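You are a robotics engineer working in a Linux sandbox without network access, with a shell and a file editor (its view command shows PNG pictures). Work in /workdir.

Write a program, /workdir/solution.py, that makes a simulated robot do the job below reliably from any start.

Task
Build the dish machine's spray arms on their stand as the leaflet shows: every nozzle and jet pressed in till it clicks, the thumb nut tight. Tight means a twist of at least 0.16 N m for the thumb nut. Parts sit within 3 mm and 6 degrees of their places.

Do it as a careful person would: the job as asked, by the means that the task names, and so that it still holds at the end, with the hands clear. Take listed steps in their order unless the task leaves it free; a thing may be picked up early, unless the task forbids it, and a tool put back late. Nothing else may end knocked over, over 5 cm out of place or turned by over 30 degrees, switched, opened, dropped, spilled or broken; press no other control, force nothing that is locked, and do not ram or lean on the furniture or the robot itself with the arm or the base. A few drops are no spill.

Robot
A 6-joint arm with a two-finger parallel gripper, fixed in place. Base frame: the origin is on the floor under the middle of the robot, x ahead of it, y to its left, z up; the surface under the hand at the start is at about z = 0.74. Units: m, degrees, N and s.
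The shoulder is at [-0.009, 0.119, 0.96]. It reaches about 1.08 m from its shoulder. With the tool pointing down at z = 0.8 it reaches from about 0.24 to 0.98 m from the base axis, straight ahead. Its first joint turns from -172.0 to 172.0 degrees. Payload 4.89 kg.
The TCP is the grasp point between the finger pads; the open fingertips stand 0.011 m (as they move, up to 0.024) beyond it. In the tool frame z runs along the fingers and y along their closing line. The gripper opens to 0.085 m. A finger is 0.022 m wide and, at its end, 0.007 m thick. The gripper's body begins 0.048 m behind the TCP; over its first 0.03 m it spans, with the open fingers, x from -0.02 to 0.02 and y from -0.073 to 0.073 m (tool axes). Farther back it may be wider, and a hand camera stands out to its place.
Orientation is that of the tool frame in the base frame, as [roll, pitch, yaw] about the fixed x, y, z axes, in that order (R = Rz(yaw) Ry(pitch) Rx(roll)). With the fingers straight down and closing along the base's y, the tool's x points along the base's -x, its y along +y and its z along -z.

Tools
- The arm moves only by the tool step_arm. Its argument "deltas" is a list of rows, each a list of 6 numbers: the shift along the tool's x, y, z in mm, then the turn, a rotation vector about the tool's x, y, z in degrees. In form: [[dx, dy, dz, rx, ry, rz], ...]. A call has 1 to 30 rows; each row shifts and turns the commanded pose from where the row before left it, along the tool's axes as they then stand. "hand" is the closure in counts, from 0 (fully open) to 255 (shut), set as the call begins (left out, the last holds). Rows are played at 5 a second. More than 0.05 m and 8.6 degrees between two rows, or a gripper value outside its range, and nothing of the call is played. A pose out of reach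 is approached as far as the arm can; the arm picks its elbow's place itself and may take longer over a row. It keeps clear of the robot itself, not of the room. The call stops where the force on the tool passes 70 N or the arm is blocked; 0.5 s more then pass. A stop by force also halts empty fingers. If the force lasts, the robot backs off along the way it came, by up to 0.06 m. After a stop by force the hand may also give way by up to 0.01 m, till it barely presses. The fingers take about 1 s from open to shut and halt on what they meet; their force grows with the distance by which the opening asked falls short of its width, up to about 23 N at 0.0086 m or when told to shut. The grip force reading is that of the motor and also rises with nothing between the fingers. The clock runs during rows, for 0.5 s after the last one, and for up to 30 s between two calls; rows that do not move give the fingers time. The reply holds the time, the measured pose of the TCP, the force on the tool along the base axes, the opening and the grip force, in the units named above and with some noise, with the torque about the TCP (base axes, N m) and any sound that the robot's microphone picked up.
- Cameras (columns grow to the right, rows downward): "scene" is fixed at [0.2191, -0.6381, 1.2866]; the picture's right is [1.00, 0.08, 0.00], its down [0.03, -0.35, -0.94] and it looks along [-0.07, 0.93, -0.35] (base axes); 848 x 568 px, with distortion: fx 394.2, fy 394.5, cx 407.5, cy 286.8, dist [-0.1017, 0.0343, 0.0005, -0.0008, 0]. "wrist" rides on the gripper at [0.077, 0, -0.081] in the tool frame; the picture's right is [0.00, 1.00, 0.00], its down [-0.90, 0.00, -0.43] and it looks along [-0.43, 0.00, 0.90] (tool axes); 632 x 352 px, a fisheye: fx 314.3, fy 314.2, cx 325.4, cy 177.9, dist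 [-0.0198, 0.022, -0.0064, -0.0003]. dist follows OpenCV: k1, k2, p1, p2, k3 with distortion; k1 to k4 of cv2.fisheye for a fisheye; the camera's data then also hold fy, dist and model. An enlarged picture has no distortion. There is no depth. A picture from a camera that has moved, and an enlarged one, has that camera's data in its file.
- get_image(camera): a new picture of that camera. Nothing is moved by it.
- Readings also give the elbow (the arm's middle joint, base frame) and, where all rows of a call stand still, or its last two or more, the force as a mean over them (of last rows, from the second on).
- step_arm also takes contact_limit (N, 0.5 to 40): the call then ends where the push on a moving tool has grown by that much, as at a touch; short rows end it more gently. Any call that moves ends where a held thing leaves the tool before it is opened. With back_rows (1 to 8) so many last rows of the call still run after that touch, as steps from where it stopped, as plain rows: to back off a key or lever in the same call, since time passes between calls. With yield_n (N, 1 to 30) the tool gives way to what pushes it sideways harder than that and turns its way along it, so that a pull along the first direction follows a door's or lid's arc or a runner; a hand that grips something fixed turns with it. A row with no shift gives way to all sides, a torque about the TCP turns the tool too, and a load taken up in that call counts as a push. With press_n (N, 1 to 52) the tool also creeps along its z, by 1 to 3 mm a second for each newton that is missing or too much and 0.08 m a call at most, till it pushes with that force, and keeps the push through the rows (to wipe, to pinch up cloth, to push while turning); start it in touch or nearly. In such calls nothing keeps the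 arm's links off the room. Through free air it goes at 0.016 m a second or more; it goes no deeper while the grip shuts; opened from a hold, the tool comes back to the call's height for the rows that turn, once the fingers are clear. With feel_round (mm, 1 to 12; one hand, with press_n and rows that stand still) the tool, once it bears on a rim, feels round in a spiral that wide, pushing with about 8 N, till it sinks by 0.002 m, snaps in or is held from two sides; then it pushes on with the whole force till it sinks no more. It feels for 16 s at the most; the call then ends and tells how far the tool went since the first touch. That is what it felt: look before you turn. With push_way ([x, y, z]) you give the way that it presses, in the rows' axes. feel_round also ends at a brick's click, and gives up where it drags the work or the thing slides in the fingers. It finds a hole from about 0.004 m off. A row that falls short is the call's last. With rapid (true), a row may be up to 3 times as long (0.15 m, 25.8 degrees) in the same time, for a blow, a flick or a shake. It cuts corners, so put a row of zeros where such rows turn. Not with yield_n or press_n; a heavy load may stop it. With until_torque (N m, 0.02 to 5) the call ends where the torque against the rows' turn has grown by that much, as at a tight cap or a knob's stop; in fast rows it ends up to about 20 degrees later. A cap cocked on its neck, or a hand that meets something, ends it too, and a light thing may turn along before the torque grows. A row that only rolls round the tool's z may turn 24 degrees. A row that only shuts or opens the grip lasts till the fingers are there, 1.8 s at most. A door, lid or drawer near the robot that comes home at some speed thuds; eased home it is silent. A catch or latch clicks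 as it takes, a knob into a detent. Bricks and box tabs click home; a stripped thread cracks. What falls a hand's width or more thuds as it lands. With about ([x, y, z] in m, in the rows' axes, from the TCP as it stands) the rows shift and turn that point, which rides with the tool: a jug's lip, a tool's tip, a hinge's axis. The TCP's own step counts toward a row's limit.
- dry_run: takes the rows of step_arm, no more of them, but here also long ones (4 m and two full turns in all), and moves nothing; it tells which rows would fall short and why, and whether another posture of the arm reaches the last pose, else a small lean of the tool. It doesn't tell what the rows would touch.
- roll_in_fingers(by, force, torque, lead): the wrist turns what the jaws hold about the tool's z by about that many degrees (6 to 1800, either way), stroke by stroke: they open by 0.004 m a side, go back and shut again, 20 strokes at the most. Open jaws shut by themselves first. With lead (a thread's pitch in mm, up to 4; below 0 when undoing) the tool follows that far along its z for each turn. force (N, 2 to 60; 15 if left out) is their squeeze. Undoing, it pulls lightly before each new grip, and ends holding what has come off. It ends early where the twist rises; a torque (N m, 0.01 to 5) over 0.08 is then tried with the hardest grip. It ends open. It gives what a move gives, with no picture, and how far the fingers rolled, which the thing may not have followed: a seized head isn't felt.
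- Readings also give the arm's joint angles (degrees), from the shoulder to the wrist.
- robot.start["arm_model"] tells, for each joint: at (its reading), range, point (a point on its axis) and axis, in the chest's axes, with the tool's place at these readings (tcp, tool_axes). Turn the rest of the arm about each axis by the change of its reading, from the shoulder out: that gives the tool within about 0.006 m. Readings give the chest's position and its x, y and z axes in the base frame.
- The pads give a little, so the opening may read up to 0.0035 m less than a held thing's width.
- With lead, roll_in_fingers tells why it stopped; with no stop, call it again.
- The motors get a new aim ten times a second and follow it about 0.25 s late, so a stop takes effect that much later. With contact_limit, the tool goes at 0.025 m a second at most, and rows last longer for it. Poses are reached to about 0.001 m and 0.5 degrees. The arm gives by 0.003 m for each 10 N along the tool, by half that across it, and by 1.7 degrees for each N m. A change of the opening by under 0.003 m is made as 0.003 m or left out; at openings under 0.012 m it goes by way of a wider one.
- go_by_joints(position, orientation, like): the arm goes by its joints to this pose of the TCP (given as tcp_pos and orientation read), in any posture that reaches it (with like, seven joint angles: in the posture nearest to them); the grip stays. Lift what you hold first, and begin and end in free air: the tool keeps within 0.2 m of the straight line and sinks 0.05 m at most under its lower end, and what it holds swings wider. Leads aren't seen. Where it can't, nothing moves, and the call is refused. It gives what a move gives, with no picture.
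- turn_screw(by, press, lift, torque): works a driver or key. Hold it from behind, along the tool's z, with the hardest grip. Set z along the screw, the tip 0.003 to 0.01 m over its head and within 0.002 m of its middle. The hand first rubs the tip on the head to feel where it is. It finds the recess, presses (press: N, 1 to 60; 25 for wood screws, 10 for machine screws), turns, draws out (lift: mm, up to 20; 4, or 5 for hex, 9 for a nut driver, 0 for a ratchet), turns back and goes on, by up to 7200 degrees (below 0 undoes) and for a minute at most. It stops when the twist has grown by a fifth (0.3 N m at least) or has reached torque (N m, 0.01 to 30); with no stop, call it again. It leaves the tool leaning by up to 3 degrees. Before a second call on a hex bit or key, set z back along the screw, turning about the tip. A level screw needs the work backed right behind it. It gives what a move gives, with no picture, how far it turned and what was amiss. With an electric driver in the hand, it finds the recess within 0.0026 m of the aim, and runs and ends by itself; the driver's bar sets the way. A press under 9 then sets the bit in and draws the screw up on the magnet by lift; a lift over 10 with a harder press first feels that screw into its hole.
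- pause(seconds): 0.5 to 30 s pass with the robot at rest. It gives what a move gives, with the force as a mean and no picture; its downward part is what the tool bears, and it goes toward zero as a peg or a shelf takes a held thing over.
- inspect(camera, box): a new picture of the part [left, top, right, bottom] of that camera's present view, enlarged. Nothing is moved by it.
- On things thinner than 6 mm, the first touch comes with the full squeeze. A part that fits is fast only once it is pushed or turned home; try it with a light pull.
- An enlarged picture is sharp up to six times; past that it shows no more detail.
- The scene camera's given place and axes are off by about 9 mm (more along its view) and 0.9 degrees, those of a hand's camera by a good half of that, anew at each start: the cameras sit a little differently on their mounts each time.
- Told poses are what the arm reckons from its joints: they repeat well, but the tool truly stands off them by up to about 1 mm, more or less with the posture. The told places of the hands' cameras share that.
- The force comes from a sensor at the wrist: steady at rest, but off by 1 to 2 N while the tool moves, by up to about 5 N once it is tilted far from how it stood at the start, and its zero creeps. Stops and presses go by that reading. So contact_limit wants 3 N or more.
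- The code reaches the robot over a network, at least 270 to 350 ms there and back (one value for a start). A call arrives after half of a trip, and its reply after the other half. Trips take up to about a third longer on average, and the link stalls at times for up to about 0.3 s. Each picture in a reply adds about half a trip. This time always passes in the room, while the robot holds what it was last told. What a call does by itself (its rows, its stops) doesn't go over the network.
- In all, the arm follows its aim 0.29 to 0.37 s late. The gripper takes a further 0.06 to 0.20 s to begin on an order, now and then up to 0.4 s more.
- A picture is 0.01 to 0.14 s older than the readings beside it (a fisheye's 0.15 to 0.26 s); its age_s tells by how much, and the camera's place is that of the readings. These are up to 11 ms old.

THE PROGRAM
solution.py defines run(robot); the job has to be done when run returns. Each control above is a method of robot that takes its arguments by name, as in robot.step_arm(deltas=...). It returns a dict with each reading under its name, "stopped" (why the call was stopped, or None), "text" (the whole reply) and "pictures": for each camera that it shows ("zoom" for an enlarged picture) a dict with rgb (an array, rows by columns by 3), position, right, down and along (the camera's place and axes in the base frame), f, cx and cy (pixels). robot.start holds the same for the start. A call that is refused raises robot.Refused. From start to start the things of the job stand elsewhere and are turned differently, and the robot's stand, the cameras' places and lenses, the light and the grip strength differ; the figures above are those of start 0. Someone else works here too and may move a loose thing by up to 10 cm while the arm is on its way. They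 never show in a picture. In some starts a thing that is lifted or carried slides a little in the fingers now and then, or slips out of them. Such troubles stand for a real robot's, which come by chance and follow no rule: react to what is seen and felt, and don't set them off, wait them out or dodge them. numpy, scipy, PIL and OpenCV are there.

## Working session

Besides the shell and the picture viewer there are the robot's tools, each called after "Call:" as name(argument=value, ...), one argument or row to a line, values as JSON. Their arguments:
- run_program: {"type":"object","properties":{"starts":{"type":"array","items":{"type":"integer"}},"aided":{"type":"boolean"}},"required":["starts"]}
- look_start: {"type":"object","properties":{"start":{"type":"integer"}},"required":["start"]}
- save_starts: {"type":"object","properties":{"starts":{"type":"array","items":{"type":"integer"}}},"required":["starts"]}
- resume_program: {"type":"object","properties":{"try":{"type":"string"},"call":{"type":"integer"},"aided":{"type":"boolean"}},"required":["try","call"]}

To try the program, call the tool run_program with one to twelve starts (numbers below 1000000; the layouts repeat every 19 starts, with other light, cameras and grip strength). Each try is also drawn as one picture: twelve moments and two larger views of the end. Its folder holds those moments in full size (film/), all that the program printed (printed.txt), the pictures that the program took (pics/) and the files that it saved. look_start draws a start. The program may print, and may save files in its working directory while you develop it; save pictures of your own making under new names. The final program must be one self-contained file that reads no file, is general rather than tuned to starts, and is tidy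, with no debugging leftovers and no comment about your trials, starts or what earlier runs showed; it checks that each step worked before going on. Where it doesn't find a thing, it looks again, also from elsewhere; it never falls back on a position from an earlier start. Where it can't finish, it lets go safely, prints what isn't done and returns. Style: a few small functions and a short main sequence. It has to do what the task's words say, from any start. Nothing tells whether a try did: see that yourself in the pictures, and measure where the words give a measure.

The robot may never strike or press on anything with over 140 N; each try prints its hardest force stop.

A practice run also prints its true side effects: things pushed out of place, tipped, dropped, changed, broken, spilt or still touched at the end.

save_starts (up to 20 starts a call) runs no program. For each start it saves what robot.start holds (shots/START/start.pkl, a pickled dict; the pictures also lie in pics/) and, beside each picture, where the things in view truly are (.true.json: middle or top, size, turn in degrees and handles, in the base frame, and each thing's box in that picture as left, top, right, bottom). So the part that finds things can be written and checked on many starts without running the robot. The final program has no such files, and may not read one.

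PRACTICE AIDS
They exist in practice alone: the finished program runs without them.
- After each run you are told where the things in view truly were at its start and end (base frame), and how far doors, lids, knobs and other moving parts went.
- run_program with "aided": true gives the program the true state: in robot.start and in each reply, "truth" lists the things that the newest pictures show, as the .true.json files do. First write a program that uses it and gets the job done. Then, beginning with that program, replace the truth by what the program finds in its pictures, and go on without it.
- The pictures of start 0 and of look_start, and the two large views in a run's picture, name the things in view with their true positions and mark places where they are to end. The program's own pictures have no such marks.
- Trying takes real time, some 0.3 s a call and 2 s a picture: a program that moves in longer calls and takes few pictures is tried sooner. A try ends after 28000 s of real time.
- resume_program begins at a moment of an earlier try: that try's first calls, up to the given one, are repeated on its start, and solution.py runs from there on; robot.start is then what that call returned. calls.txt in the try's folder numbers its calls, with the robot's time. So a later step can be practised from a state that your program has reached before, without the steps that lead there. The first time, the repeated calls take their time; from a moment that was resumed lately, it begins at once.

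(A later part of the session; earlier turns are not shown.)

```bash
cd /workdir && cat dev/src/00_head.py dev/src/10_shapes.py dev/src/20_vision.py
```

```text
"""Builds the dish machine's spray arms on their stand.

The hand camera maps the bench and is calibrated on the stand. Each part is measured by fitting
its known shape to the edges in a picture, gripped from a direction that is clear, measured again
in the hand, seated and checked. Lengths are in mm, angles in degrees and poses are 4 x 4 matrices.
"""
import re
from collections import deque
from contextlib import suppress
from dataclasses import dataclass, field, replace
from functools import cached_property, lru_cache
from itertools import chain, islice, product

import cv2
import numpy as np
from scipy.linalg import block_diag
from scipy.spatial.transform import Rotation

X, Y, Z = np.eye(3)
BENCH_LEVEL = 740.0


class Trouble(Exception):
    """A step did not work out."""


# ---------------------------------------------------------------- geometry

def unit(v):
    return v / np.maximum(np.linalg.norm(v, axis=-1, keepdims=True), 1e-9)


def dot(a, b):
    return np.sum(a * b, axis=-1)


def turn(axis, degrees):
    """The rotation about an axis; either may be an array of many."""
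    return Rotation.from_rotvec(np.asarray(degrees, float)[..., None] * axis, degrees=True).as_matrix()


def angle_between(a, b):
    return np.degrees(np.arccos(np.clip(dot(unit(a), unit(b)), -1, 1)))


def swing(a, b):
    """The shortest rotation that takes direction a to direction b."""
    axis = np.cross(a, b)
    if np.linalg.norm(axis) < 1e-6:
        axis = np.cross(a, X if abs(a[0]) < 0.9 else Y)
    return turn(unit(axis), angle_between(a, b))


def pose(place=(0, 0, 0), rotation=np.eye(3)):
    place, rotation = np.asarray(place, float), np.asarray(rotation, float)
    T = np.zeros(np.broadcast_shapes(place.shape[:-1], rotation.shape[:-2]) + (4, 4))
    T[..., :3, :3], T[..., :3, 3], T[..., 3, 3] = rotation, place, 1
    return T


def flat_pose(place, heading):
    return pose(place, turn(Z, heading))


def aimed(place, heading, lean):
    """A tool pose whose fingers lean from straight down toward a heading, with the camera behind them."""
    return pose(place, turn(Z, heading) @ turn(Y, -np.asarray(lean, float)) @ np.diag([-1.0, 1, -1]))


def between(first, last, share):
    """The pose that share of the way from the first to the last."""
    way = Rotation.from_matrix(first[:3, :3].T @ last[:3, :3]).as_rotvec()
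    return pose((1 - share) * first[:3, 3] + share * last[:3, 3],
                first[:3, :3] @ Rotation.from_rotvec(share * way).as_matrix())


def heading_of(v):
    return np.degrees(np.arctan2(v[..., 1], v[..., 0]))


def shifted(T, by):
    return pose(T[..., :3, 3] + by, T[..., :3, :3])


def apply(T, points):
    """The points (one, or rows of them) carried by a pose, or by each of many poses."""
    points = np.asarray(points)
    place = T[..., :3, 3] if points.ndim == 1 else T[..., None, :3, 3]
    return points @ np.swapaxes(T[..., :3, :3], -1, -2) + place


def inverse(T):
    return np.linalg.inv(T)


def grid(*values):
    """One column for each list of values, with a row for every combination."""
    return [column.ravel() for column in np.meshgrid(*values, indexing="ij")]


def disc(radius):
    size = 2 * int(round(radius)) + 1
    return cv2.getStructuringElement(cv2.MORPH_ELLIPSE, (size, size))


def fill(image, corners, value):
    """Paints the convex hull of the corners."""
    corners = np.round(np.clip(corners, -2e4, 2e4) * 16).astype(np.int32)
    cv2.fillConvexPoly(image, cv2.convexHull(corners), value, cv2.LINE_8, 4)


# ---------------------------------------------------------------- the kit and the gripper

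def box(xs, ys, zs):
    return np.array(list(product(xs, ys, zs)), float)


def ring(radius, z, x=0.0, y=0.0, count=40):
    angles = np.linspace(0, 2 * np.pi, count, endpoint=False)
    return np.stack([x + radius * np.cos(angles), y + radius * np.sin(angles), np.full(count, z)], 1)


def turned(*profile, x=0.0, y=0.0):
    """A convex body of revolution through the given (radius, height) pairs."""
    return np.vstack([ring(radius, z, x, y) for radius, z in profile])


def rounded(half_x, half_y, radius, z):
    corner = ring(radius, z, count=24) @ turn(Z, 7.5).T
    return corner + np.sign(corner) * [half_x - radius, half_y - radius, 0]


@dataclass(eq=False)
class Kind:
    """What all things of one sort share. The origin is under the middle and z is up."""
    name: str
    solids: list                                # convex pieces, each given by its corners
    marks: list = field(default_factory=list)   # closed lines that show as edges
    tint: str = None                            # the picture layer in which the outline shows
    width: float = 0.0                          # across the faces to grip
    band: tuple = (0.0, 0.0)                    # the heights between which those faces run
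    faces: int = 0                              # how many ways it can be gripped; 0 if round
    count: int = 1
    seat: float = 0.0                           # the height of its origin on the finished stand
    holes: tuple = ()                           # where an arm takes its plugs
    plate: list = None                          # flat pieces that make up its figure from above

    @property
    def height(self):
        return max(solid[:, 2].max() for solid in self.solids)

    @property
    def middle(self):
        return Z * np.mean(self.band)

    @property
    def glossy(self):
        """The same shape, to be fitted to edges of any colour: near steel its sides lose their tint."""
        return replace(self, tint=self.tint and "log")


def plug_kind(name, tint, count, seat, stem, head):
    """A nozzle or jet from the (radius, top) of its stem and of its head, on which a cone sits."""
    radius, top = head[0], head[1] + 5
    solids = [turned((stem[0] - 1.2, 0), (stem[0], 1.2), stem), turned((radius, stem[1]), head, (0.55 * radius, top))]
    marks = [ring(0.3 * radius, top), ring(0.55 * radius, top)]
    return Kind(name, solids, marks, tint, 2 * radius, (stem[1], head[1]), 0, count, seat)


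def ring_kind(name, tint, radius, height, seat):
    body = turned((radius - 0.6, 0), (radius, 0.6), (radius, height - 0.6), (radius - 0.6, height))
    return Kind(name, [body], [ring(8.4, height), ring(radius - 0.3, height)], tint, 2 * radius, (0, height), seat=seat)


def arm_kind(name, size, holes, hole_radius, seat):
    length, width, height = size
    top, holes = rounded(length / 2, width / 2, 5, height), holes + tuple(-x for x in holes)
    marks = [top, ring(8.6, height)] + [ring(hole_radius, height, x) for x in holes]
    return Kind(name, [np.vstack([top, top * [1, 1, 0]])], marks, None, width, (0, height), 2, 1, seat, holes,
                [top])


def nut_kind():
    side = ring(1, 18, count=64)
    side[:, :2] *= 16.55 - 0.45 * np.cos(np.radians(8 * heading_of(side)))[:, None]
    marks = [side * [0.98, 0.98, 1], ring(5.55, 18)]
    return Kind("thumb nut", [np.vstack([side, side * [1, 1, 0]])], marks, None, 32.2, (0, 18), 8, seat=111)


def stand_kind():
    solids = [box((-172, 172), (-22, 22), (0.9, 6)), box((-16, 16), (-127.5, 127.5), (0.9, 6)),
              turned((40, 0.9), (40, 7), (39, 8)), turned((18.1, 8), (18.1, 20))]
    for s in (1, -1):
        solids += [box((s * 154, s * 166), (-19.5, 19.5), (6, 30)), box((-13.5, 13.5), (s * 112, s * 124), (6, 86))]
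        for t in (1, -1):
            solids += [box((s * 154, s * 166), (t * 19.5, t * 25.7), (6, 42.3)),
                       box((t * 13.5, t * 19.7), (s * 112, s * 124), (6, 98.5))]
    screws = [ring(4, 7.3, x, y) for x, y in ((110, 0), (-110, 0), (0, 75), (0, -75))]
    return Kind("stand", solids, [ring(18.1, 20)] + screws, "dark", plate=solids[:3])


def board_kind():
    top = rounded(142, 81, 12, 8)
    sockets = [(x, y, 10.2) for x in (67, 117) for y in (-49, 0, 49)]
    sockets += [(17, y, 8.7) for y in (-49, 0, 49)] + [(-37, -50, 8.7)]
    pegs = [(-38, -2, 6.5), (-42, 45, 6.5), (-106, -37, 4.5), (-107, 42, 6.5)]
    solids = [np.vstack([top, top * [1, 1, 0]])]
    solids += [turned((r, 8), (r, 17), x=x, y=y) for x, y, r in sockets]
    solids += [turned((r, 8), (r, 12), x=x, y=y) for x, y, r in pegs]
    return Kind("nozzle board", solids, [ring(r - 3.5, 17, x, y) for x, y, r in sockets], "white", plate=[top])


def leaflet_kind():
    """The origin is in the middle of its foot, and it leans back along x."""
    strips = [box((x, x + 10), (-210, 210), (0,)) for x in range(0, 150, 10)]
    sheet = np.array([[0, -210, 2], [0, 210, 2], [148, 210, 258], [148, -210, 258]], float)
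    solids = [np.vstack([strip, strip + np.outer(strip[:, 0] * 1.73 + 3, Z)]) for strip in strips]
    return Kind("leaflet", solids, [sheet], plate=[box((0, 40), (-210, 210), (0,))])


STAND, BOARD, LEAFLET, NUT = stand_kind(), board_kind(), leaflet_kind(), nut_kind()
SPINDLE = Kind("spindle", [turned((8, 20), (8, 107)), turned((5, 107), (5, 126))])
BEARING = ring_kind("thrust bearing", "orange", 17, 10, seat=20)
WASH_ARM = arm_kind("wash arm", (340, 36, 22), (50, 95, 140), 6.3, seat=30)
NOZZLE = plug_kind("wash nozzle", "blue", 6, 42, stem=(5.9, 10), head=(10, 22))
SLEEVE = ring_kind("spacer sleeve", "dark", 13, 34, seat=52)
RINSE_ARM = arm_kind("rinse arm", (256, 24, 16), (54, 96), 4.9, seat=86)
JET = plug_kind("rinse jet", "red", 4, 93, stem=(4.3, 9), head=(8, 20))
WASHER = ring_kind("top washer", "green", 15, 9, seat=102)
ORDER = (BEARING, WASH_ARM, NOZZLE, SLEEVE, RINSE_ARM, JET, WASHER, NUT)
ARMS = (WASH_ARM, RINSE_ARM)
PLUGS = {NOZZLE: WASH_ARM, JET: RINSE_ARM}
SMALL = tuple(kind for kind in ORDER if kind not in ARMS)
DRAB = (SLEEVE, NUT)    # shadows and sockets can pass for these at a glance


@dataclass(eq=False)
class Thing:
    kind: Kind
    pose: np.ndarray
    seated: bool = False
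    view: object = None                         # the picture it was last measured in
    quality: float = 0.0                        # how well its shape matched there
    tries: int = 0                              # how often the hand has gone for it

    @property
    def axis(self):
        return self.pose[:3, 2]

    @property
    def lies(self):
        return abs(self.axis[2]) < 0.7

    @property
    def middle(self):
        return apply(self.pose, self.kind.middle)

    @property
    def centre(self):
        return apply(self.pose, Z * self.kind.height / 2)

    @property
    def solids(self):
        return [apply(self.pose, solid) for solid in self.kind.solids]

    @property
    def top(self):
        return np.vstack(self.solids)[:, 2].max()

    @property
    def bottom(self):
        return np.vstack(self.solids)[:, 2].min()

    @property
    def is_sure(self):
        """Whether it is known from more than a glimpse from afar."""
        return self.view is None or self.kind in ARMS or self.view.scale(self.middle) > 2.2


FULL_OPENING = 85.0
PAD_HALF = 11.0


def fingertip(opening):
    """How far the fingertips stand beyond the TCP; the linkage swings them out as it shuts."""
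    return np.sqrt(57.5 ** 2 - (opening / 2 - 5.5) ** 2) - 34.3


def finger_boxes(opening, shut):
    """The space that the fingers sweep from one opening to a smaller one."""
    inner, outer, tip = shut / 2, opening / 2, fingertip(shut)
    return [b for s in (1, -1) for b in (
        box((-PAD_HALF, PAD_HALF), (s * inner, s * (outer + 7)), (tip - 38, tip)),
        box((-8, 8), (s * (outer + 7), s * (outer + 13)), (tip - 38, tip - 8)),
        box((-19.5, 19.5), (s * inner, s * (outer + 33)), (-48, tip - 38)))]


BODY_BOXES = [box((-20, 20), (-73, 73), (-100, -48)), box((-36, 36), (-36, 36), (-190, -100)),
              box((40, 98), (-13, 13), (-115, -84)), box((-57, -35), (-21, 21), (-118, -78))]


def skin(solids, spacing):
    """Points over the faces of the solids' bounding boxes."""
    points = []
    for solid in solids:
        low, high = solid.min(0), solid.max(0)
        cloud = np.stack(grid(*[np.linspace(a, b, int(np.ceil((b - a) / spacing)) + 1)
                                for a, b in zip(low, high)]), 1)
        points.append(cloud[((cloud == low) | (cloud == high)).any(1)])
    return np.vstack(points).astype(np.float32)


# ---------------------------------------------------------------- pictures and shape fitting

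WOOD_COLOUR = np.array([185.0, 160.0, 112.0])


class Camera:
    """The hand camera: where it is said to sit on the tool, and the error of that."""

    def __init__(self, start, tool):
        self.lens = start["pictures"]["wrist"]
        self.on_tool = inverse(tool) @ self.told_pose(self.lens)
        self.error, self.gain = np.eye(4), np.ones(3)

    def balance(self, views):
        """Sets the colour gains so that the bench, the yellowest large thing in view, gets a set colour."""
        colours = np.vstack([cv2.blur(view.rgb, (7, 7)).reshape(-1, 3) for view in views]) + 4.0
        colours = colours[colours[:, 1] > 60]
        yellow = np.log(colours[:, 1] / colours[:, 2])
        self.gain = WOOD_COLOUR / np.median(colours[yellow > np.percentile(yellow, 96) - 0.1], 0)
        tint_layer.cache_clear()

    @staticmethod
    def told_pose(picture):
        axes = np.stack([picture["right"], picture["down"], picture["along"]], 1)
        return pose(np.array(picture["position"]) * 1000, Rotation.from_matrix(axes).as_matrix())

    def box_around(self, tool, target, half_width):
        """The part of the fisheye picture that shows the target and that much on each side."""
        ray = apply(inverse(tool @ self.on_tool), target)
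        rows, columns = self.lens["rgb"].shape[:2]
        u, v = unit(ray[:2]) * np.radians(angle_between(ray, Z)) * self.lens["f"] + [self.lens["cx"], self.lens["cy"]]
        half = min(np.arctan2(half_width, np.linalg.norm(ray)) * self.lens["f"], columns / 2 - 1)
        u, v = np.clip(u, half, columns - half), np.clip(v, 12, rows - 12)
        return [int(u - half), int(v - 12), int(u + half), int(v + 12)]


class View:
    """An enlarged, and so undistorted, picture from the hand camera."""

    def __init__(self, picture, camera, opening):
        self.camera, self.told, self.opening = camera, camera.told_pose(picture), opening
        self.rgb, self.f = picture["rgb"], picture["f"]
        self.centre = np.array([picture["cx"], picture["cy"]])
        self.tool = self.told @ inverse(camera.on_tool)
        self.size = np.array(self.rgb.shape[1::-1])

    @property
    def pose(self):
        return self.told @ self.camera.error

    @property
    def from_base(self):
        return inverse(self.pose)

    def project(self, points):
        local = apply(self.from_base, points)
        return self.centre + self.f * local[..., :2] / np.maximum(local[..., 2:], 5)

    def on_level(self, pixels, z):
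        """Where the rays through these pixels meet the height z."""
        flat = (np.asarray(pixels, float) - self.centre) / self.f
        rays = np.concatenate([flat, np.ones_like(flat[..., :1])], -1) @ self.pose[:3, :3].T
        return self.pose[:3, 3] + rays * (z - self.pose[2, 3]) / np.minimum(rays[..., 2:], -1e-3)

    def scale(self, point):
        """Pixels for each mm at that point."""
        return self.f / max(apply(self.from_base, point)[2], 5)

    def mask(self, solids, grow=0.0):
        image = np.zeros(self.rgb.shape[:2], np.uint8)
        for solid in solids:
            if (apply(self.from_base, solid)[:, 2] > 5).any():
                fill(image, self.project(solid), 1)
        return (cv2.dilate(image, disc(grow)) if grow >= 1 else image) > 0

    @cached_property
    def hand(self):
        """Where the gripper hides the bench."""
        half, tip = self.opening / 2, fingertip(self.opening)
        links = [np.vstack([box((-20, 20), (s * half, s * (half + 35)), (tip - 36,)),
                            box((-20, 20), (s * 6, s * 73), (-55,))]) for s in (1, -1)]
        solids = finger_boxes(self.opening, self.opening) + links + [box((-20, 20), (-73, 73), (-55, -46))]
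        return self.mask([apply(self.tool, solid) for solid in solids], min(self.f * 0.02, 25))

    def cover(self, things, z):
        """Where the gripper or one of the things hides what lies at the height z."""
        solids = [np.c_[solid[:, :2], np.maximum(solid[:, 2], z)]
                  for thing in things for solid in thing.solids if solid[:, 2].max() > z]
        return self.hand | self.mask(solids, 1 + self.f / 400)

    def shows(self, pixels, hidden=None, border=2):
        inside = ((pixels > border) & (pixels < self.size - 1 - border)).all(-1)
        if hidden is None:
            return inside
        u, v = np.moveaxis(np.clip(pixels, 0, self.size - 1).astype(int), -1, 0)
        return inside & ~hidden[v, u]

    def layer(self, tint):
        return tint_layer(self, tint)

    def stain(self, tint):
        """Which pixels have that tint."""
        red, green, blue = cv2.split(self.layer("log"))
        return {"blue": lambda: blue - red > 0.25,
                "red": lambda: red - green > np.maximum(0.36, 1.5 * (green - blue)),
                "green": lambda: np.minimum(green - red, green - blue) > 0.12,
                "orange": lambda: (red - green > 0.265 + 0.2 * (5 - red)) & (green - blue > red - green) & (red > 4.6),
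                "dark": lambda: (np.maximum(red, blue) < 4.75) | ((np.abs(red - blue) < 0.12) & (red < 5.1))}[tint]()


@lru_cache(maxsize=24)
def tint_layer(view, tint):
    """The picture as a layer that is high on things of one tint; "log" keeps all three colours."""
    rgb = cv2.GaussianBlur((view.rgb * view.camera.gain).astype(np.float32), (0, 0), 0.9)
    red, green, blue = cv2.split(rgb)
    return {"log": lambda: np.log(rgb + 12), "blue": lambda: (blue - red) / 120, "red": lambda: (red - green) / 100,
            "green": lambda: (green - red) / 90, "orange": lambda: (red - blue - 0.4 * green) / 100,
            "dark": lambda: -np.sqrt(red + green) / 5, "white": lambda: blue / 100,
            "wood": lambda: np.clip((np.log((green + 4) / (blue + 4)) - 0.21) / 0.04, -1, 1)}[tint]()


def trace(view, T, corners, spacing):
    """Points along a closed line of a thing's corners, with their pixels and the normals there."""
    loop = np.vstack([corners, corners[:1]])
    pixels = view.project(apply(T, loop))
    steps = np.diff(pixels, axis=0)
    run = np.r_[0, np.cumsum(np.linalg.norm(steps, axis=1) + 1e-6)]
    at = np.linspace(0, run[-1], max(int(run[-1] / spacing), 12), endpoint=False)
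    points = np.stack([np.interp(at, run, column) for column in loop.T], 1)
    normals = unit(steps[np.searchsorted(run, at, "right") - 1] @ [[0, -1], [1, 0]])
    return points, view.project(apply(T, points)), normals


def outline(view, kind, T, spacing):
    """Points on the silhouette of a thing, with their pixels and outward normals."""
    hulls, parts = [], []
    for solid in kind.solids:
        pixels = view.project(apply(T, solid))
        order = cv2.convexHull(pixels.astype(np.float32), returnPoints=False)[:, 0]
        normals = unit((np.roll(pixels[order], -1, 0) - pixels[order]) @ [[0, -1], [1, 0]])
        hulls.append((normals, dot(normals, pixels[order])))
        parts.append(trace(view, T, solid[order], spacing))
    points, pixels, normals = (np.vstack(column) for column in zip(*parts))
    outside = np.all([((pixels + 0.4 * normals) @ n.T - c).max(1) > 0 for n, c in hulls], 0)
    return points[outside], pixels[outside], normals[outside]


def edge_offsets(layer, pixels, normals, span):
    """How far along each normal the nearest strong edge lies, and how strong it is."""
    step = max(1.0, span / 10)
    ticks = np.arange(-np.ceil(span / step) - 2, np.ceil(span / step) + 3) * step
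    line = pixels[:, None] + ticks[:, None] * normals[:, None]
    sides = [line + side * (normals @ [[0, 1], [-1, 0]])[:, None] for side in (-2, 0, 2)]
    values = np.mean([cv2.remap(layer, side.astype(np.float32), None, cv2.INTER_LINEAR,
                                borderMode=cv2.BORDER_REPLICATE) for side in sides], 0)
    fall = values[:, :-2] - values[:, 2:]
    strength = np.linalg.norm(fall, axis=2) if fall.ndim == 3 else fall
    before, here, after = strength[:, :-2], strength[:, 1:-1], strength[:, 2:]
    peaks = here * (here >= before) * (here >= after) * np.exp(-0.7 * (ticks[2:-2] / span) ** 2)
    best = np.arange(len(pixels)), peaks.argmax(1)
    bend = np.maximum(2 * here[best] - before[best] - after[best], 1e-6)
    return ticks[2:-2][best[1]] + step * np.clip((after[best] - before[best]) / bend / 2, -1, 1), peaks[best]


def match_edges(view, kind, T, reach, hidden):
    """Pairs points of the shape with edges within reach: points, edge pixels, normals and weights."""
    scale = view.scale(T[:3, 3])
    span, spacing = max(reach * scale, 2.5), max(scale * 0.8, 4.0)
    lines = [(outline(view, kind, T, spacing), kind.tint)] if kind.tint else []
    if kind.marks and dot(T[:3, 2], unit(view.pose[:3, 3] - T[:3, 3])) > 0.3:
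        traced = [trace(view, T, mark, spacing / 2) for mark in kind.marks]
        lines.append(([np.vstack(column) for column in zip(*traced)], "log"))
    found = [np.zeros((0, 8))]
    for (points, pixels, normals), tint in lines:
        seen = view.shows(pixels, hidden)
        if seen.any():
            offsets, strength = edge_offsets(view.layer(tint), pixels[seen], normals[seen], span)
            edges = pixels[seen] + offsets[:, None] * normals[seen]
            found.append(np.c_[points[seen], edges, normals[seen], np.clip(strength / 0.1 - 0.3, 0, 1)])
    found = np.vstack(found)
    return found[:, :3], found[:, 3:5], found[:, 5:7], found[:, 7]


def misfit(view, T, centre, swell, match):
    """The points' distances from their edges in pixels, and how these change with the thing, camera and swell."""
    points, edges, normals, _ = match
    world, axes = apply(T, points), view.pose[:3, :3]
    local = apply(view.from_base, world)
    scale = view.f / local[:, 2]
    slope = np.c_[normals, -dot(normals, local[:, :2]) / local[:, 2]] * scale[:, None]
    pull = slope @ axes.T
    jacobian = np.c_[pull, np.cross(world - centre, pull), -slope, -np.cross(local, slope), scale]
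    return dot(view.project(world) - edges, normals) + swell * scale, jacobian


def fit(views, kind, T, doubt, reaches, hidden=None, up=Z, calibrate=False):
    """Fits a shape to pictures, from the pose T on. Returns the pose and the share of its edges found.

    doubt is how far T may be off: across and along the direction up, in tilt from it and in heading about it.
    The last unknown is the swell, by which blur and reflections move all edges outward.
    """
    hidden = hidden or [None] * len(views)
    side, height, tilt, heading = doubt
    mount = [12, 12, 12, 0.02, 0.02, 0.02] if calibrate else [1e-6] * 6
    axes = block_diag(swing(Z, up), swing(Z, up), np.eye(7))
    prior = axes * np.r_[side, side, height, np.radians([tilt, tilt, heading]), mount, 0.2] ** -2.0 @ axes.T
    moved, camera = np.zeros(13), views[0].camera
    for reach in reaches:
        matches = [match_edges(view, kind, T, reach, mask) for view, mask in zip(views, hidden)]
        for narrowing in (0.5, 0.25, 0.15):
            centre, normal, gradient = apply(T, kind.middle), prior.copy(), prior @ moved
            for view, match in zip(views, matches):
                error, jacobian = misfit(view, T, centre, moved[12], match)
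                width = max(reach * view.scale(centre) * narrowing, 0.6)
                weight = match[3] / (width ** 2 + error ** 2) * min(1.0, 60 / max(len(error), 1))
                normal += jacobian.T * weight @ jacobian
                gradient += jacobian.T @ (weight * error)
            step = -np.linalg.solve(normal, gradient)
            moved += step
            T = pose(centre + step[:3], Rotation.from_rotvec(step[3:6]).as_matrix()) @ shifted(T, -centre)
            if calibrate:
                camera.error = camera.error @ pose(step[6:9], Rotation.from_rotvec(step[9:12]).as_matrix())
    errors = [np.abs(misfit(view, T, centre, moved[12], match)[0]) / max(0.4 * view.scale(centre), 1.2)
              for view, match in zip(views, matches)]
    hits = np.concatenate([match[3] * (error < 1) for match, error in zip(matches, errors)])
    return T, (hits.mean() if len(hits) > 15 else 0.0)
```

```bash
cd /workdir && cat dev/src/30_detect.py dev/src/35_bench.py dev/src/40_arm.py
```

```text
# ---------------------------------------------------------------- finding things

class Patch:
    """A square of the bench's plane in cells; x runs along the columns and y along the rows."""

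    def __init__(self, centre, half, cell):
        self.corner, self.cell, self.count = np.asarray(centre)[:2] - half, cell, int(2 * half / cell) + 1

    def blank(self):
        return np.zeros((self.count, self.count), np.float32)

    def cells(self, points):
        return (points[..., :2] - self.corner) / self.cell

    def points(self, cells, z):
        flat = self.corner + np.asarray(cells) * self.cell
        return np.concatenate([flat, np.full_like(flat[..., :1], z)], -1)

    def everywhere(self, z):
        return self.points(np.indices((self.count, self.count))[::-1].transpose(1, 2, 0), z)

    def read(self, image, points):
        columns, rows = np.moveaxis(np.clip(self.cells(points) + 0.5, 0, self.count - 1).astype(np.int32), -1, 0)
        return image[rows, columns]

    def mask(self, solids):
        image = self.blank()
        for solid in solids:
            fill(image, self.cells(solid), 1)
        return image

    def wood(self, views, things, z):
        """The plane at height z as the views show it: 1 for wood, -1 for anything else, 0 if unseen."""
        points = self.everywhere(z)
        total, weights = self.blank(), self.blank()
        for view in views:
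            pixels = view.project(points).astype(np.float32)
            rays = points - view.pose[:3, 3]
            seen = view.shows(pixels, view.cover(things, z - 25))
            weight = seen * (view.f * rays[..., 2] / dot(rays, rays)) ** 4
            total += weight * cv2.remap(view.layer("wood"), pixels, None, cv2.INTER_LINEAR)
            weights += weight
        return total / (weights + 1e-4)


def figure_matches(wood, patch, kind, headings):
    """For each heading, where the kind's figure best stands out from the wood: (score, cell, heading)."""
    reach = max(np.linalg.norm(piece[:, :2], axis=1).max() for piece in kind.plate)
    stencil = Patch((0, 0), patch.cell * np.ceil((reach + 25) / patch.cell), patch.cell)
    for heading in headings:
        inside = stencil.mask([piece @ turn(Z, heading).T for piece in kind.plate])
        around = cv2.dilate(inside, disc(18 / patch.cell)) - cv2.dilate(inside, disc(5 / patch.cell))
        if kind is LEAFLET:
            around *= 1 - stencil.mask([box((0, 80), (-250, 250), (0,)) @ turn(Z, heading).T])
        scores = [cv2.filter2D(wood, -1, part / abs(part.sum()), borderType=cv2.BORDER_CONSTANT)
                  for part in (around, -inside)]
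        _, score, _, cell = cv2.minMaxLoc(np.minimum(*scores) + 0.5 * np.maximum(*scores))
        yield score / 1.5, cell, heading


def find_large(views, kind, known, patch, level, headings=range(0, 180, 3)):
    """Looks for the stand, the board, the leaflet or an arm; returns None if it does not show."""
    top = level + max(piece[:, 2].max() for piece in kind.plate)
    score, cell, heading = max(figure_matches(patch.wood(views, known, top), patch, kind, headings))
    if score < 0.45:
        return None
    place = patch.points(cell, level)
    views = [view for view in views if view.shows(view.project(place), border=-300)]
    hidden = [view.cover(known, top) for view in views]
    fits = [fit(views, kind, flat_pose(place, heading + flip), (8, 0.05, 0.02, 4), (8, 6, 4, 2.5), hidden)
            for flip in ((0, 180) if kind is BOARD else (0,))]
    T, support = max(fits, key=lambda result: result[1])
    return Thing(kind, T) if support > (0.6 if kind in ARMS else 0.3) else None


def resting_poses(kind):
    """The ways in which a small part can rest, as poses with the bench at z = 0 under its middle."""
    rotations, heights = [np.eye(3)], [kind.middle[2]]
    if kind in PLUGS:
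        rotations, heights = rotations + [turn(X, 180)], heights + [kind.height - kind.middle[2]]
    if kind in PLUGS or kind is SLEEVE:
        lying = list(turn(Z, np.arange(0, 360 if kind in PLUGS else 180, 15)) @ turn(Y, 90))
        rotations, heights = rotations + lying, heights + [kind.width / 2] * len(lying)
    return pose(np.outer(heights, Z), np.array(rotations)) @ pose(-kind.middle)


def blobs(view, kind, taken):
    """Where the picture has the kind's colour, with holes filled. For the nut, where it is not wood."""
    stain = (view.stain(kind.tint) if kind.tint else view.layer("wood") < 0) & ~taken
    contours = cv2.findContours(stain.astype(np.uint8), cv2.RETR_EXTERNAL, cv2.CHAIN_APPROX_SIMPLE)[0]
    return cv2.drawContours(np.zeros(stain.shape, np.uint8), contours, -1, 1, -1) > 0


def figure(view, kind, T):
    """The pixels on which a thing's colour is to be expected. The nut's sides mirror what is around it."""
    return view.mask([apply(T, solid) for solid in (kind.solids if kind.tint else kind.marks)])


def likeness(view, kind, T, stain, hidden):
    """The share of a thing's figure that has its colour, and the share of the figure that is in view."""
    pixels = view.project(apply(T, np.vstack(kind.solids))).astype(np.float32)
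    shown = figure(view, kind, T) & ~hidden
    whole = cv2.contourArea(cv2.convexHull(pixels))
    return np.count_nonzero(shown & stain) / (np.count_nonzero(shown) + 1), np.count_nonzero(shown) / (whole + 1)


def thick_spots(view, kind, stain, level):
    """The middles of the blobs that are thick enough to be such a part, thickest first."""
    depth = cv2.distanceTransform(stain.astype(np.uint8), cv2.DIST_L2, 5)
    for _ in range(30):
        _, radius, _, pixel = cv2.minMaxLoc(depth)
        if radius < 2:
            return
        expected = kind.width / 2 * view.scale(view.on_level(pixel, level))
        cv2.circle(depth, pixel, int(max(radius, expected) * 1.3), 0, -1)
        if 0.5 * expected < radius < 1.6 * expected:
            yield pixel


def dark_holes(view, stain, level):
    """Dark spots of the size of the nut's hole, darkest first."""
    size = 5 * view.scale(view.on_level(view.size / 2, level))
    shade = view.layer("log")[..., 1]
    depth = (cv2.GaussianBlur(shade, (0, 0), 1.6 * size) - cv2.GaussianBlur(shade, (0, 0), 0.5 * size))
    depth *= cv2.blur(stain.astype(np.float32), (int(4 * size),) * 2) > 0.6
    for _ in range(8):
        _, contrast, _, pixel = cv2.minMaxLoc(depth)
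        if contrast < 0.12:
            return
        cv2.circle(depth, pixel, int(2.5 * size), 0, -1)
        yield pixel


def blob_middle(stain, pixel, radius):
    """The middle of the stain around a pixel."""
    spots = np.argwhere(stain)[:, ::-1]
    for _ in range(3):
        near = spots[np.linalg.norm(spots - pixel, axis=1) < radius]
        pixel = near.mean(0) if len(near) else pixel
    return pixel


def best_match(view, kind, guesses, stain, hidden):
    """Fits a few unlike guesses that cover the most of the colour; returns the best quality and its pose."""
    def gain(T):
        shown = figure(view, kind, T) & ~hidden
        return (2 * np.count_nonzero(shown & stain) - np.count_nonzero(shown)) / view.scale(T[:3, 3]) ** 2

    def unlike(a, b):
        return angle_between(a[:3, 2], b[:3, 2]) > 25 or abs(a[2, 3] - b[2, 3]) > 5

    chosen, results = [], []
    for guess in sorted(guesses, key=gain, reverse=True):
        if len(chosen) < 4 and all(unlike(guess, other) for other in chosen):
            chosen.append(guess)
            T, support = fit([view], kind, guess, (4, 0.5, 1 if kind is NUT else 8, 15), (4, 2, 1.2), [hidden])
            results.append((support * likeness(view, kind, T, stain, hidden)[0], T))
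    return max(results, key=lambda result: result[0])


# ---------------------------------------------------------------- what is known of the bench

GOOD_MATCH = 0.45


class Relief:
    """The height of the highest thing over each cell of a patch."""

    def __init__(self, patch, things, ground):
        self.patch, self.heights, self.grown = patch, patch.blank() + ground, {}
        solids = [solid for thing in things for solid in thing.solids]
        for solid in sorted(solids, key=lambda solid: solid[:, 2].max()):
            fill(self.heights, patch.cells(solid), solid[:, 2].max())

    def near(self, points, margin):
        """The greatest height within the margin of each point."""
        if margin not in self.grown:
            self.grown[margin] = cv2.dilate(self.heights, disc(margin / self.patch.cell))
        return self.patch.read(self.grown[margin], points)

    def gap(self, points, margin):
        """How far the lowest of each row of points is above what lies within the margin."""
        return (points[..., 2] - self.near(points, margin)).min(-1)


class Bench:
    """The things on the bench and the lie of the bench itself."""

    def __init__(self, stand):
        self.stand, self.level = stand.pose, stand.pose[2, 3]
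        self.things = [stand, Thing(SPINDLE, stand.pose)]
        self.patch = Patch(stand.pose[:3, 3], 1000, 4)
        self.back = self.stand[:3, 1] * np.sign(self.stand[:3, 1] @ self.stand[:3, 3])
        self.top, self.bare = self.patch.blank() + 1, self.patch.blank()
        self.ground = self.patch.blank() + self.level
        self.last_seen, self.phantoms = {}, []

    def of(self, *kinds):
        return [thing for thing in self.things if thing.kind in kinds]

    def loose(self, *kinds):
        return [thing for thing in self.of(*kinds) if not thing.seated]

    def lacking(self, kind):
        """How many parts of that kind the stand still lacks."""
        return kind.count - sum(thing.seated for thing in self.of(kind))

    def others(self, thing):
        return [other for other in self.things if other is not thing]

    def nearest(self, kind, place, reach):
        """The loose thing of that kind that is nearest to a place, if there is one within reach."""
        distances = {thing: np.linalg.norm(thing.middle - place) for thing in self.loose(kind)}
        return min((thing for thing in distances if distances[thing] < reach), key=distances.get, default=None)

    def forget(self, thing):
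        self.things.remove(thing)
        self.last_seen[thing.kind] = thing.middle

    def add(self, thing):
        """Notes a part, in place of anything loose that it has been taken for."""
        mistaken = self.nearest(thing.kind, thing.middle, 15)
        self.things = self.others(mistaken) + [thing]

    def chart(self, views):
        """Maps the bench top and the large loose things on it."""
        self.things = [thing for thing in self.things if thing not in self.loose(BOARD, *ARMS)]
        for kind in (LEAFLET, BOARD, *ARMS):
            if not self.of(kind):
                headings = heading_of(self.back) + np.arange(-45, 46, 3) if kind is LEAFLET else range(0, 180, 3)
                found = find_large(views, kind, self.things, self.patch, self.level, headings)
                self.things += [found] if found else []
        wood = self.patch.wood(views, self.things, self.level)
        self.top = self.best_rectangle(np.clip(wood - 0.6, -0.4, 0.4) * (wood != 0))
        self.bare = self.top * (cv2.blur(wood, (3, 3)) > 0.1)
        self.fence(wood)

    def best_rectangle(self, scores):
        """The cells of the rectangle around the stand, and square to it, that has the highest sum."""
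        steps = (apply(inverse(self.stand), self.patch.everywhere(0))[..., :2] / self.patch.cell + 400).astype(int)
        inside = np.abs(steps - 400) < 50
        for axis in (0, 1, 0, 1):
            run = np.cumsum(np.bincount(steps[..., axis].ravel(), (scores * inside[..., 1 - axis]).ravel()))
            inside[..., axis] = (steps[..., axis] > run[:400].argmin()) & (steps[..., axis] <= 400 + run[400:].argmax())
        return inside.all(-1).astype(np.float32)

    def fence(self, wood):
        """Raises the ground over strange things, beside the bench and behind the leaflet, where the wall is."""
        behind = self.patch.everywhere(0) @ self.back
        front = behind[self.top > 0].min()
        wall = max([(solid @ self.back).max() for thing in self.of(LEAFLET) for solid in thing.solids], default=1000)
        strange = cv2.morphologyEx((wood < 0) * self.top, cv2.MORPH_OPEN, disc(6)) > 0
        strange &= behind > self.stand[:3, 3] @ self.back
        beside = (self.top == 0) & (behind > front + 60)
        self.ground = self.level + np.select([behind > wall + 20, beside, strange], [700, 80, 60]).astype(np.float32)

    def relief(self, things, around=None):
        """A coarse relief of the whole bench, or a fine one around a point."""
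        if around is None:
            return Relief(self.patch, things, self.ground)
        return Relief(Patch(around, 140, 0.75), things, self.level)

    def guesses(self, view, kind, stain, pixel):
        """The poses in which a part could rest and show around that pixel, by the height of what it would rest on."""
        if kind.tint:
            pixel = blob_middle(stain, pixel, 0.85 * kind.width * view.scale(view.on_level(pixel, self.level + 10)))
        flat = self.of(STAND, BOARD, *ARMS)
        relief = self.relief(flat, view.on_level(pixel, self.level + 40))
        floors = {solid[:, 2].max() for thing in flat for solid in thing.solids[:len(thing.kind.plate)]}
        found, on_bench = {}, []
        for floor, T in product(floors | {self.level}, resting_poses(kind)):
            seen = apply(T, kind.middle) if kind.tint else apply(T, Z * kind.height)
            place = view.on_level(pixel, floor + seen[2]) - seen
            if floor == self.level:
                on_bench.append(shifted(T, place))
            if abs(relief.near(place, 0) - floor) < 0.5:
                found.setdefault(floor, []).append(shifted(T, place))
        return found or {self.level: on_bench}

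    def match(self, view, kind, stain, pixel, others, taken=False):
        """The part that best explains the stain around a pixel; its quality is 0 if too little of it is in view."""
        found = []
        for floor, guesses in self.guesses(view, kind, stain, pixel).items():
            hidden = view.cover(others, max(floor + 9, self.level + 18)) | taken
            quality, T = best_match(view, kind, guesses, stain, hidden)
            found.append(Thing(kind, T, view=view, quality=quality * (likeness(view, kind, T, stain, hidden)[1] > 0.45)))
        return max(found, key=lambda thing: thing.quality)

    def update(self, view):
        """Brings the small loose parts in line with what the view shows."""
        for thing in self.loose(*SMALL):
            self.confirm(view, thing)
        for kind in SMALL:
            if kind not in DRAB or not any(thing.is_sure for thing in self.of(kind)):
                self.discover(view, kind)

    def confirm(self, view, thing):
        """Measures a part anew if this view is about as sharp as any before, and forgets it if it is gone."""
        kind, sharpness = thing.kind, min(thing.view.scale(thing.middle), 2.5) if thing.view else 0
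        if view.scale(thing.middle) < 0.8 * sharpness or not view.shows(view.project(thing.middle)):
            return
        hidden = view.cover(self.others(thing), max(thing.middle[2], self.level + 9))
        stain = blobs(view, kind, hidden)
        coloured, shown = likeness(view, kind, thing.pose, stain, hidden)
        if shown < 0.5:
            return
        pixel = view.project(apply(thing.pose, kind.middle if kind.tint else Z * kind.height))
        fresh = self.match(view, kind, stain, pixel, self.others(thing))
        quality, T = max(best_match(view, kind, [thing.pose], stain, hidden), (fresh.quality, fresh.pose),
                         key=lambda result: result[0])
        if quality > GOOD_MATCH:
            thing.pose, thing.view, thing.quality = T, view, quality
        elif coloured < 0.25 or thing.quality < 0.65:
            self.forget(thing)

    def discover(self, view, kind):
        """Adds the parts of one kind that the view shows and that are not known."""
        alike = self.of(STAND, SPINDLE, *ORDER) if kind in DRAB else self.of(kind)
        taken = view.hand | view.mask([solid for thing in alike + self.of(LEAFLET) for solid in thing.solids],
                                      2 * view.scale(view.on_level(view.size / 2, self.level)))
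        stain = blobs(view, kind, taken)
        spots = thick_spots(view, kind, stain, self.level) if kind.tint else dark_holes(view, stain, self.level)
        for pixel in spots:
            place = view.on_level(pixel, self.level + 10)
            if not self.patch.read(self.top, place) or self.patch.read(self.ground, place) > self.level + 100:
                continue
            found = self.match(view, kind, stain, pixel, self.things, taken & (kind is SLEEVE))
            known = self.of(kind) + [thing for thing in self.phantoms if thing.kind is kind and found.quality < 0.75]
            if found.quality > GOOD_MATCH and all(np.linalg.norm(found.middle - thing.middle) > 0.8 * kind.width
                                                  for thing in known):
                self.things.append(found)


# ---------------------------------------------------------------- the arm

class Kinematics:
    """Joint angles for tool poses, in the elbow-up posture that the arm starts in."""

    def __init__(self, start):
        model = start["arm_model"]
        points, axes, tcp = np.array(model["point"]) * 1000, np.array(model["axis"]), np.array(model["tcp"]) * 1000
        self.base = points[0] + np.array(start["chest position"]) * 1000
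        self.offset = (points[5] - points[0]) @ axes[1]
        self.upper = np.linalg.norm(np.cross(points[3] - points[1], axes[1]))
        self.fore = np.linalg.norm(np.cross(points[4] - points[3], axes[1]))
        self.wrist, self.hand = (points[5] - tcp) @ axes[5], (tcp - points[5]) @ axes[6]
        self.ranges = np.delete(np.array(model["range"], float), 2, 0)
        self.ranges[0], self.ranges[2, 0], self.ranges[4] = (-104, 118), 14, (25, 155)

    def solve(self, T):
        """The joint angles (NaN out of reach) and points along the wrist and the forearm."""
        z = T[..., :3, 2]
        head = T[..., :3, 3] - self.hand * z - self.base
        with np.errstate(invalid="ignore"):
            yaw = np.radians(heading_of(head)) - np.arcsin(self.offset / np.linalg.norm(head[..., :2], axis=-1))
            ahead = np.stack([np.cos(yaw), np.sin(yaw), 0 * yaw], -1)
            left = np.cross(Z, ahead)
            link = unit(np.cross(z, left))
            knuckle = head - self.wrist * link
            out, up = dot(knuckle, ahead), knuckle[..., 2]
            elbow = np.arccos((out ** 2 + up ** 2 - self.upper ** 2 - self.fore ** 2) / (2 * self.upper * self.fore))
        shoulder = np.arctan2(out, up) - np.arctan2(self.fore * np.sin(elbow), self.upper + self.fore * np.cos(elbow))
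        pitch = shoulder + elbow + np.arctan2(link[..., 2], dot(link, ahead))
        roll = np.arctan2(dot(np.cross(T[..., :3, 0], link), z), -dot(link, T[..., :3, 0]))
        joints = np.degrees(np.stack([yaw, shoulder, elbow, pitch, np.arccos(dot(z, left)), roll], -1))
        bend = self.upper * (np.sin(shoulder)[..., None] * ahead + np.cos(shoulder)[..., None] * Z)
        inner = knuckle - self.offset * left
        links = [head + 60 * z, head, knuckle, knuckle - 65 * left, inner, 0.75 * inner + 0.25 * bend,
                 0.5 * (inner + bend)]
        return joints, np.nan_to_num(np.stack(links, -2)) + self.base

    def slack(self, joints):
        """The degrees left to the nearest end of a joint's range; negative out of reach."""
        room = np.minimum(joints - self.ranges[:, 0], self.ranges[:, 1] - joints).min(-1)
        return np.nan_to_num(room, nan=-1.0)

    @staticmethod
    def rotation(joints):
        yaw, shoulder, elbow, pitch, side, roll = np.moveaxis(joints, -1, 0)
        return (turn(Z, yaw) @ turn(Y, shoulder + elbow - pitch) @ turn(X, 90 - side)
                @ np.diag([-1.0, 1, -1]) @ turn(Z, roll))


class Arm:
    """Moves the tool to poses and keeps the newest readings."""

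    def __init__(self, robot):
        self.robot, self.reading, self.heard = robot, robot.start, []
        self.kinematics = Kinematics(robot.start)
        self.camera = Camera(robot.start, self.pose)
        self.aim = self.pose

    @property
    def pose(self):
        rotation = Rotation.from_euler("xyz", self.reading["orientation"], degrees=True).as_matrix()
        return pose(np.array(self.reading["tcp_pos"]) * 1000, rotation)

    @property
    def joints(self):
        return np.delete(self.reading["joint angles"], 2)

    @property
    def opening(self):
        return float(np.clip(self.reading["gripper_width"] * 1000, 0, FULL_OPENING))

    def call(self, control, **arguments):
        """Runs one control of the robot; returns why it stopped early, if it did."""
        try:
            self.reading = getattr(self.robot, control)(**arguments)
        except self.robot.Refused as refusal:
            raise Trouble(f"{control} was refused: {refusal}") from refusal
        self.heard += re.findall(r"heard: (.*)", self.reading["text"])
        self.aim = self.pose
        return self.reading["stopped"]

    def follow(self, poses, opening=None, **options):
        """Plays one row for each pose; returns why it stopped early, if it did."""
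        poses = np.array([self.aim, *poses])
        steps = inverse(poses[:-1]) @ poses[1:]
        rows = np.c_[steps[:, :3, 3], Rotation.from_matrix(steps[:, :3, :3]).as_rotvec(degrees=True)].tolist()
        if opening is not None:
            options["hand"] = int(round(255 * max(1 - opening / FULL_OPENING, 0)))
        for first in range(0, len(rows), 30):
            stopped = self.call("step_arm", deltas=rows[first:first + 30], **options)
            if stopped:
                return stopped
        self.aim = poses[-1]
        return None

    def line(self, start, goal, stride=40.0):
        """Poses from start to goal: the TCP goes straight and the joints turn the tool evenly."""
        first, last = self.kinematics.solve(np.array([start, goal]))[0]
        if np.isnan([first, last]).any():
            raise Trouble("a pose is out of reach")
        way = goal[:3, 3] - start[:3, 3]
        rotations = self.kinematics.rotation(np.linspace(first, last, 13))
        fastest = Rotation.from_matrix(np.swapaxes(rotations[:-1], 1, 2) @ rotations[1:]).magnitude().max()
        count = int(max(np.linalg.norm(way), np.degrees(fastest) * 12 * 5) / stride) + 1
        share = np.arange(1, count + 1)[:, None] / count
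        return list(pose(start[:3, 3] + share * way, self.kinematics.rotation(first + share * (last - first))))

    def land(self, poses, opening=None):
        """Follows poses through free air and ends with a short row, as that is tracked most closely."""
        start, goal = self.aim, poses[-1]
        stopped = self.follow([*poses[:-1], shifted(goal, 3 * Z), goal, goal], opening)
        if stopped or np.linalg.norm(self.pose[:3, 3] - goal[:3, 3]) > 8:
            reached = np.argmin([np.linalg.norm(T - self.pose) for T in poses])
            self.aim = self.pose
            if not stopped:
                self.follow(self.line(self.aim, [start, *poses][max(reached - 1, 0)]))
            raise Trouble(f"the arm did not get there ({stopped or 'it fell short'})")
        self.aim = between(goal, self.pose, 0.5)

    def move(self, goal, opening=None):
        self.land(self.line(self.aim, goal), opening)

    def descend(self, goal, limit=6):
        """Lowers the tool to the goal by feel; returns by how many mm it ends above it."""
        count = int(np.linalg.norm(goal[:3, 3] - self.aim[:3, 3]) / 4) + 1
        self.follow([between(self.aim, goal, (i + 1) / count) for i in range(count)], contact_limit=limit)
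        return self.pose[2, 3] - goal[2, 3]

    def push(self, force, poses=None, **options):
        """Pushes straight down, standing still or through the poses."""
        down = self.aim[:3, :3].T @ -Z
        self.follow(poses or [self.aim] * 6, press_n=force, push_way=down.tolist(), **options)

    def lift(self, height, opening=None):
        """Goes straight up from wherever the arm was last sent, which after a push is below where it is."""
        count = int(height / 20) + 1
        self.follow([shifted(self.aim, height * min((i + 1) / count, 1) * Z) for i in range(count + 1)], opening)
        self.aim = self.pose

    def set_opening(self, opening):
        self.follow([self.aim] * (2 + int(abs(opening - self.opening) / 17)), opening)

    def picture(self, target, half_width):
        frame = self.camera.box_around(self.pose, target, half_width)
        return View(self.robot.inspect(camera="wrist", box=frame)["pictures"]["zoom"], self.camera, self.opening)
```

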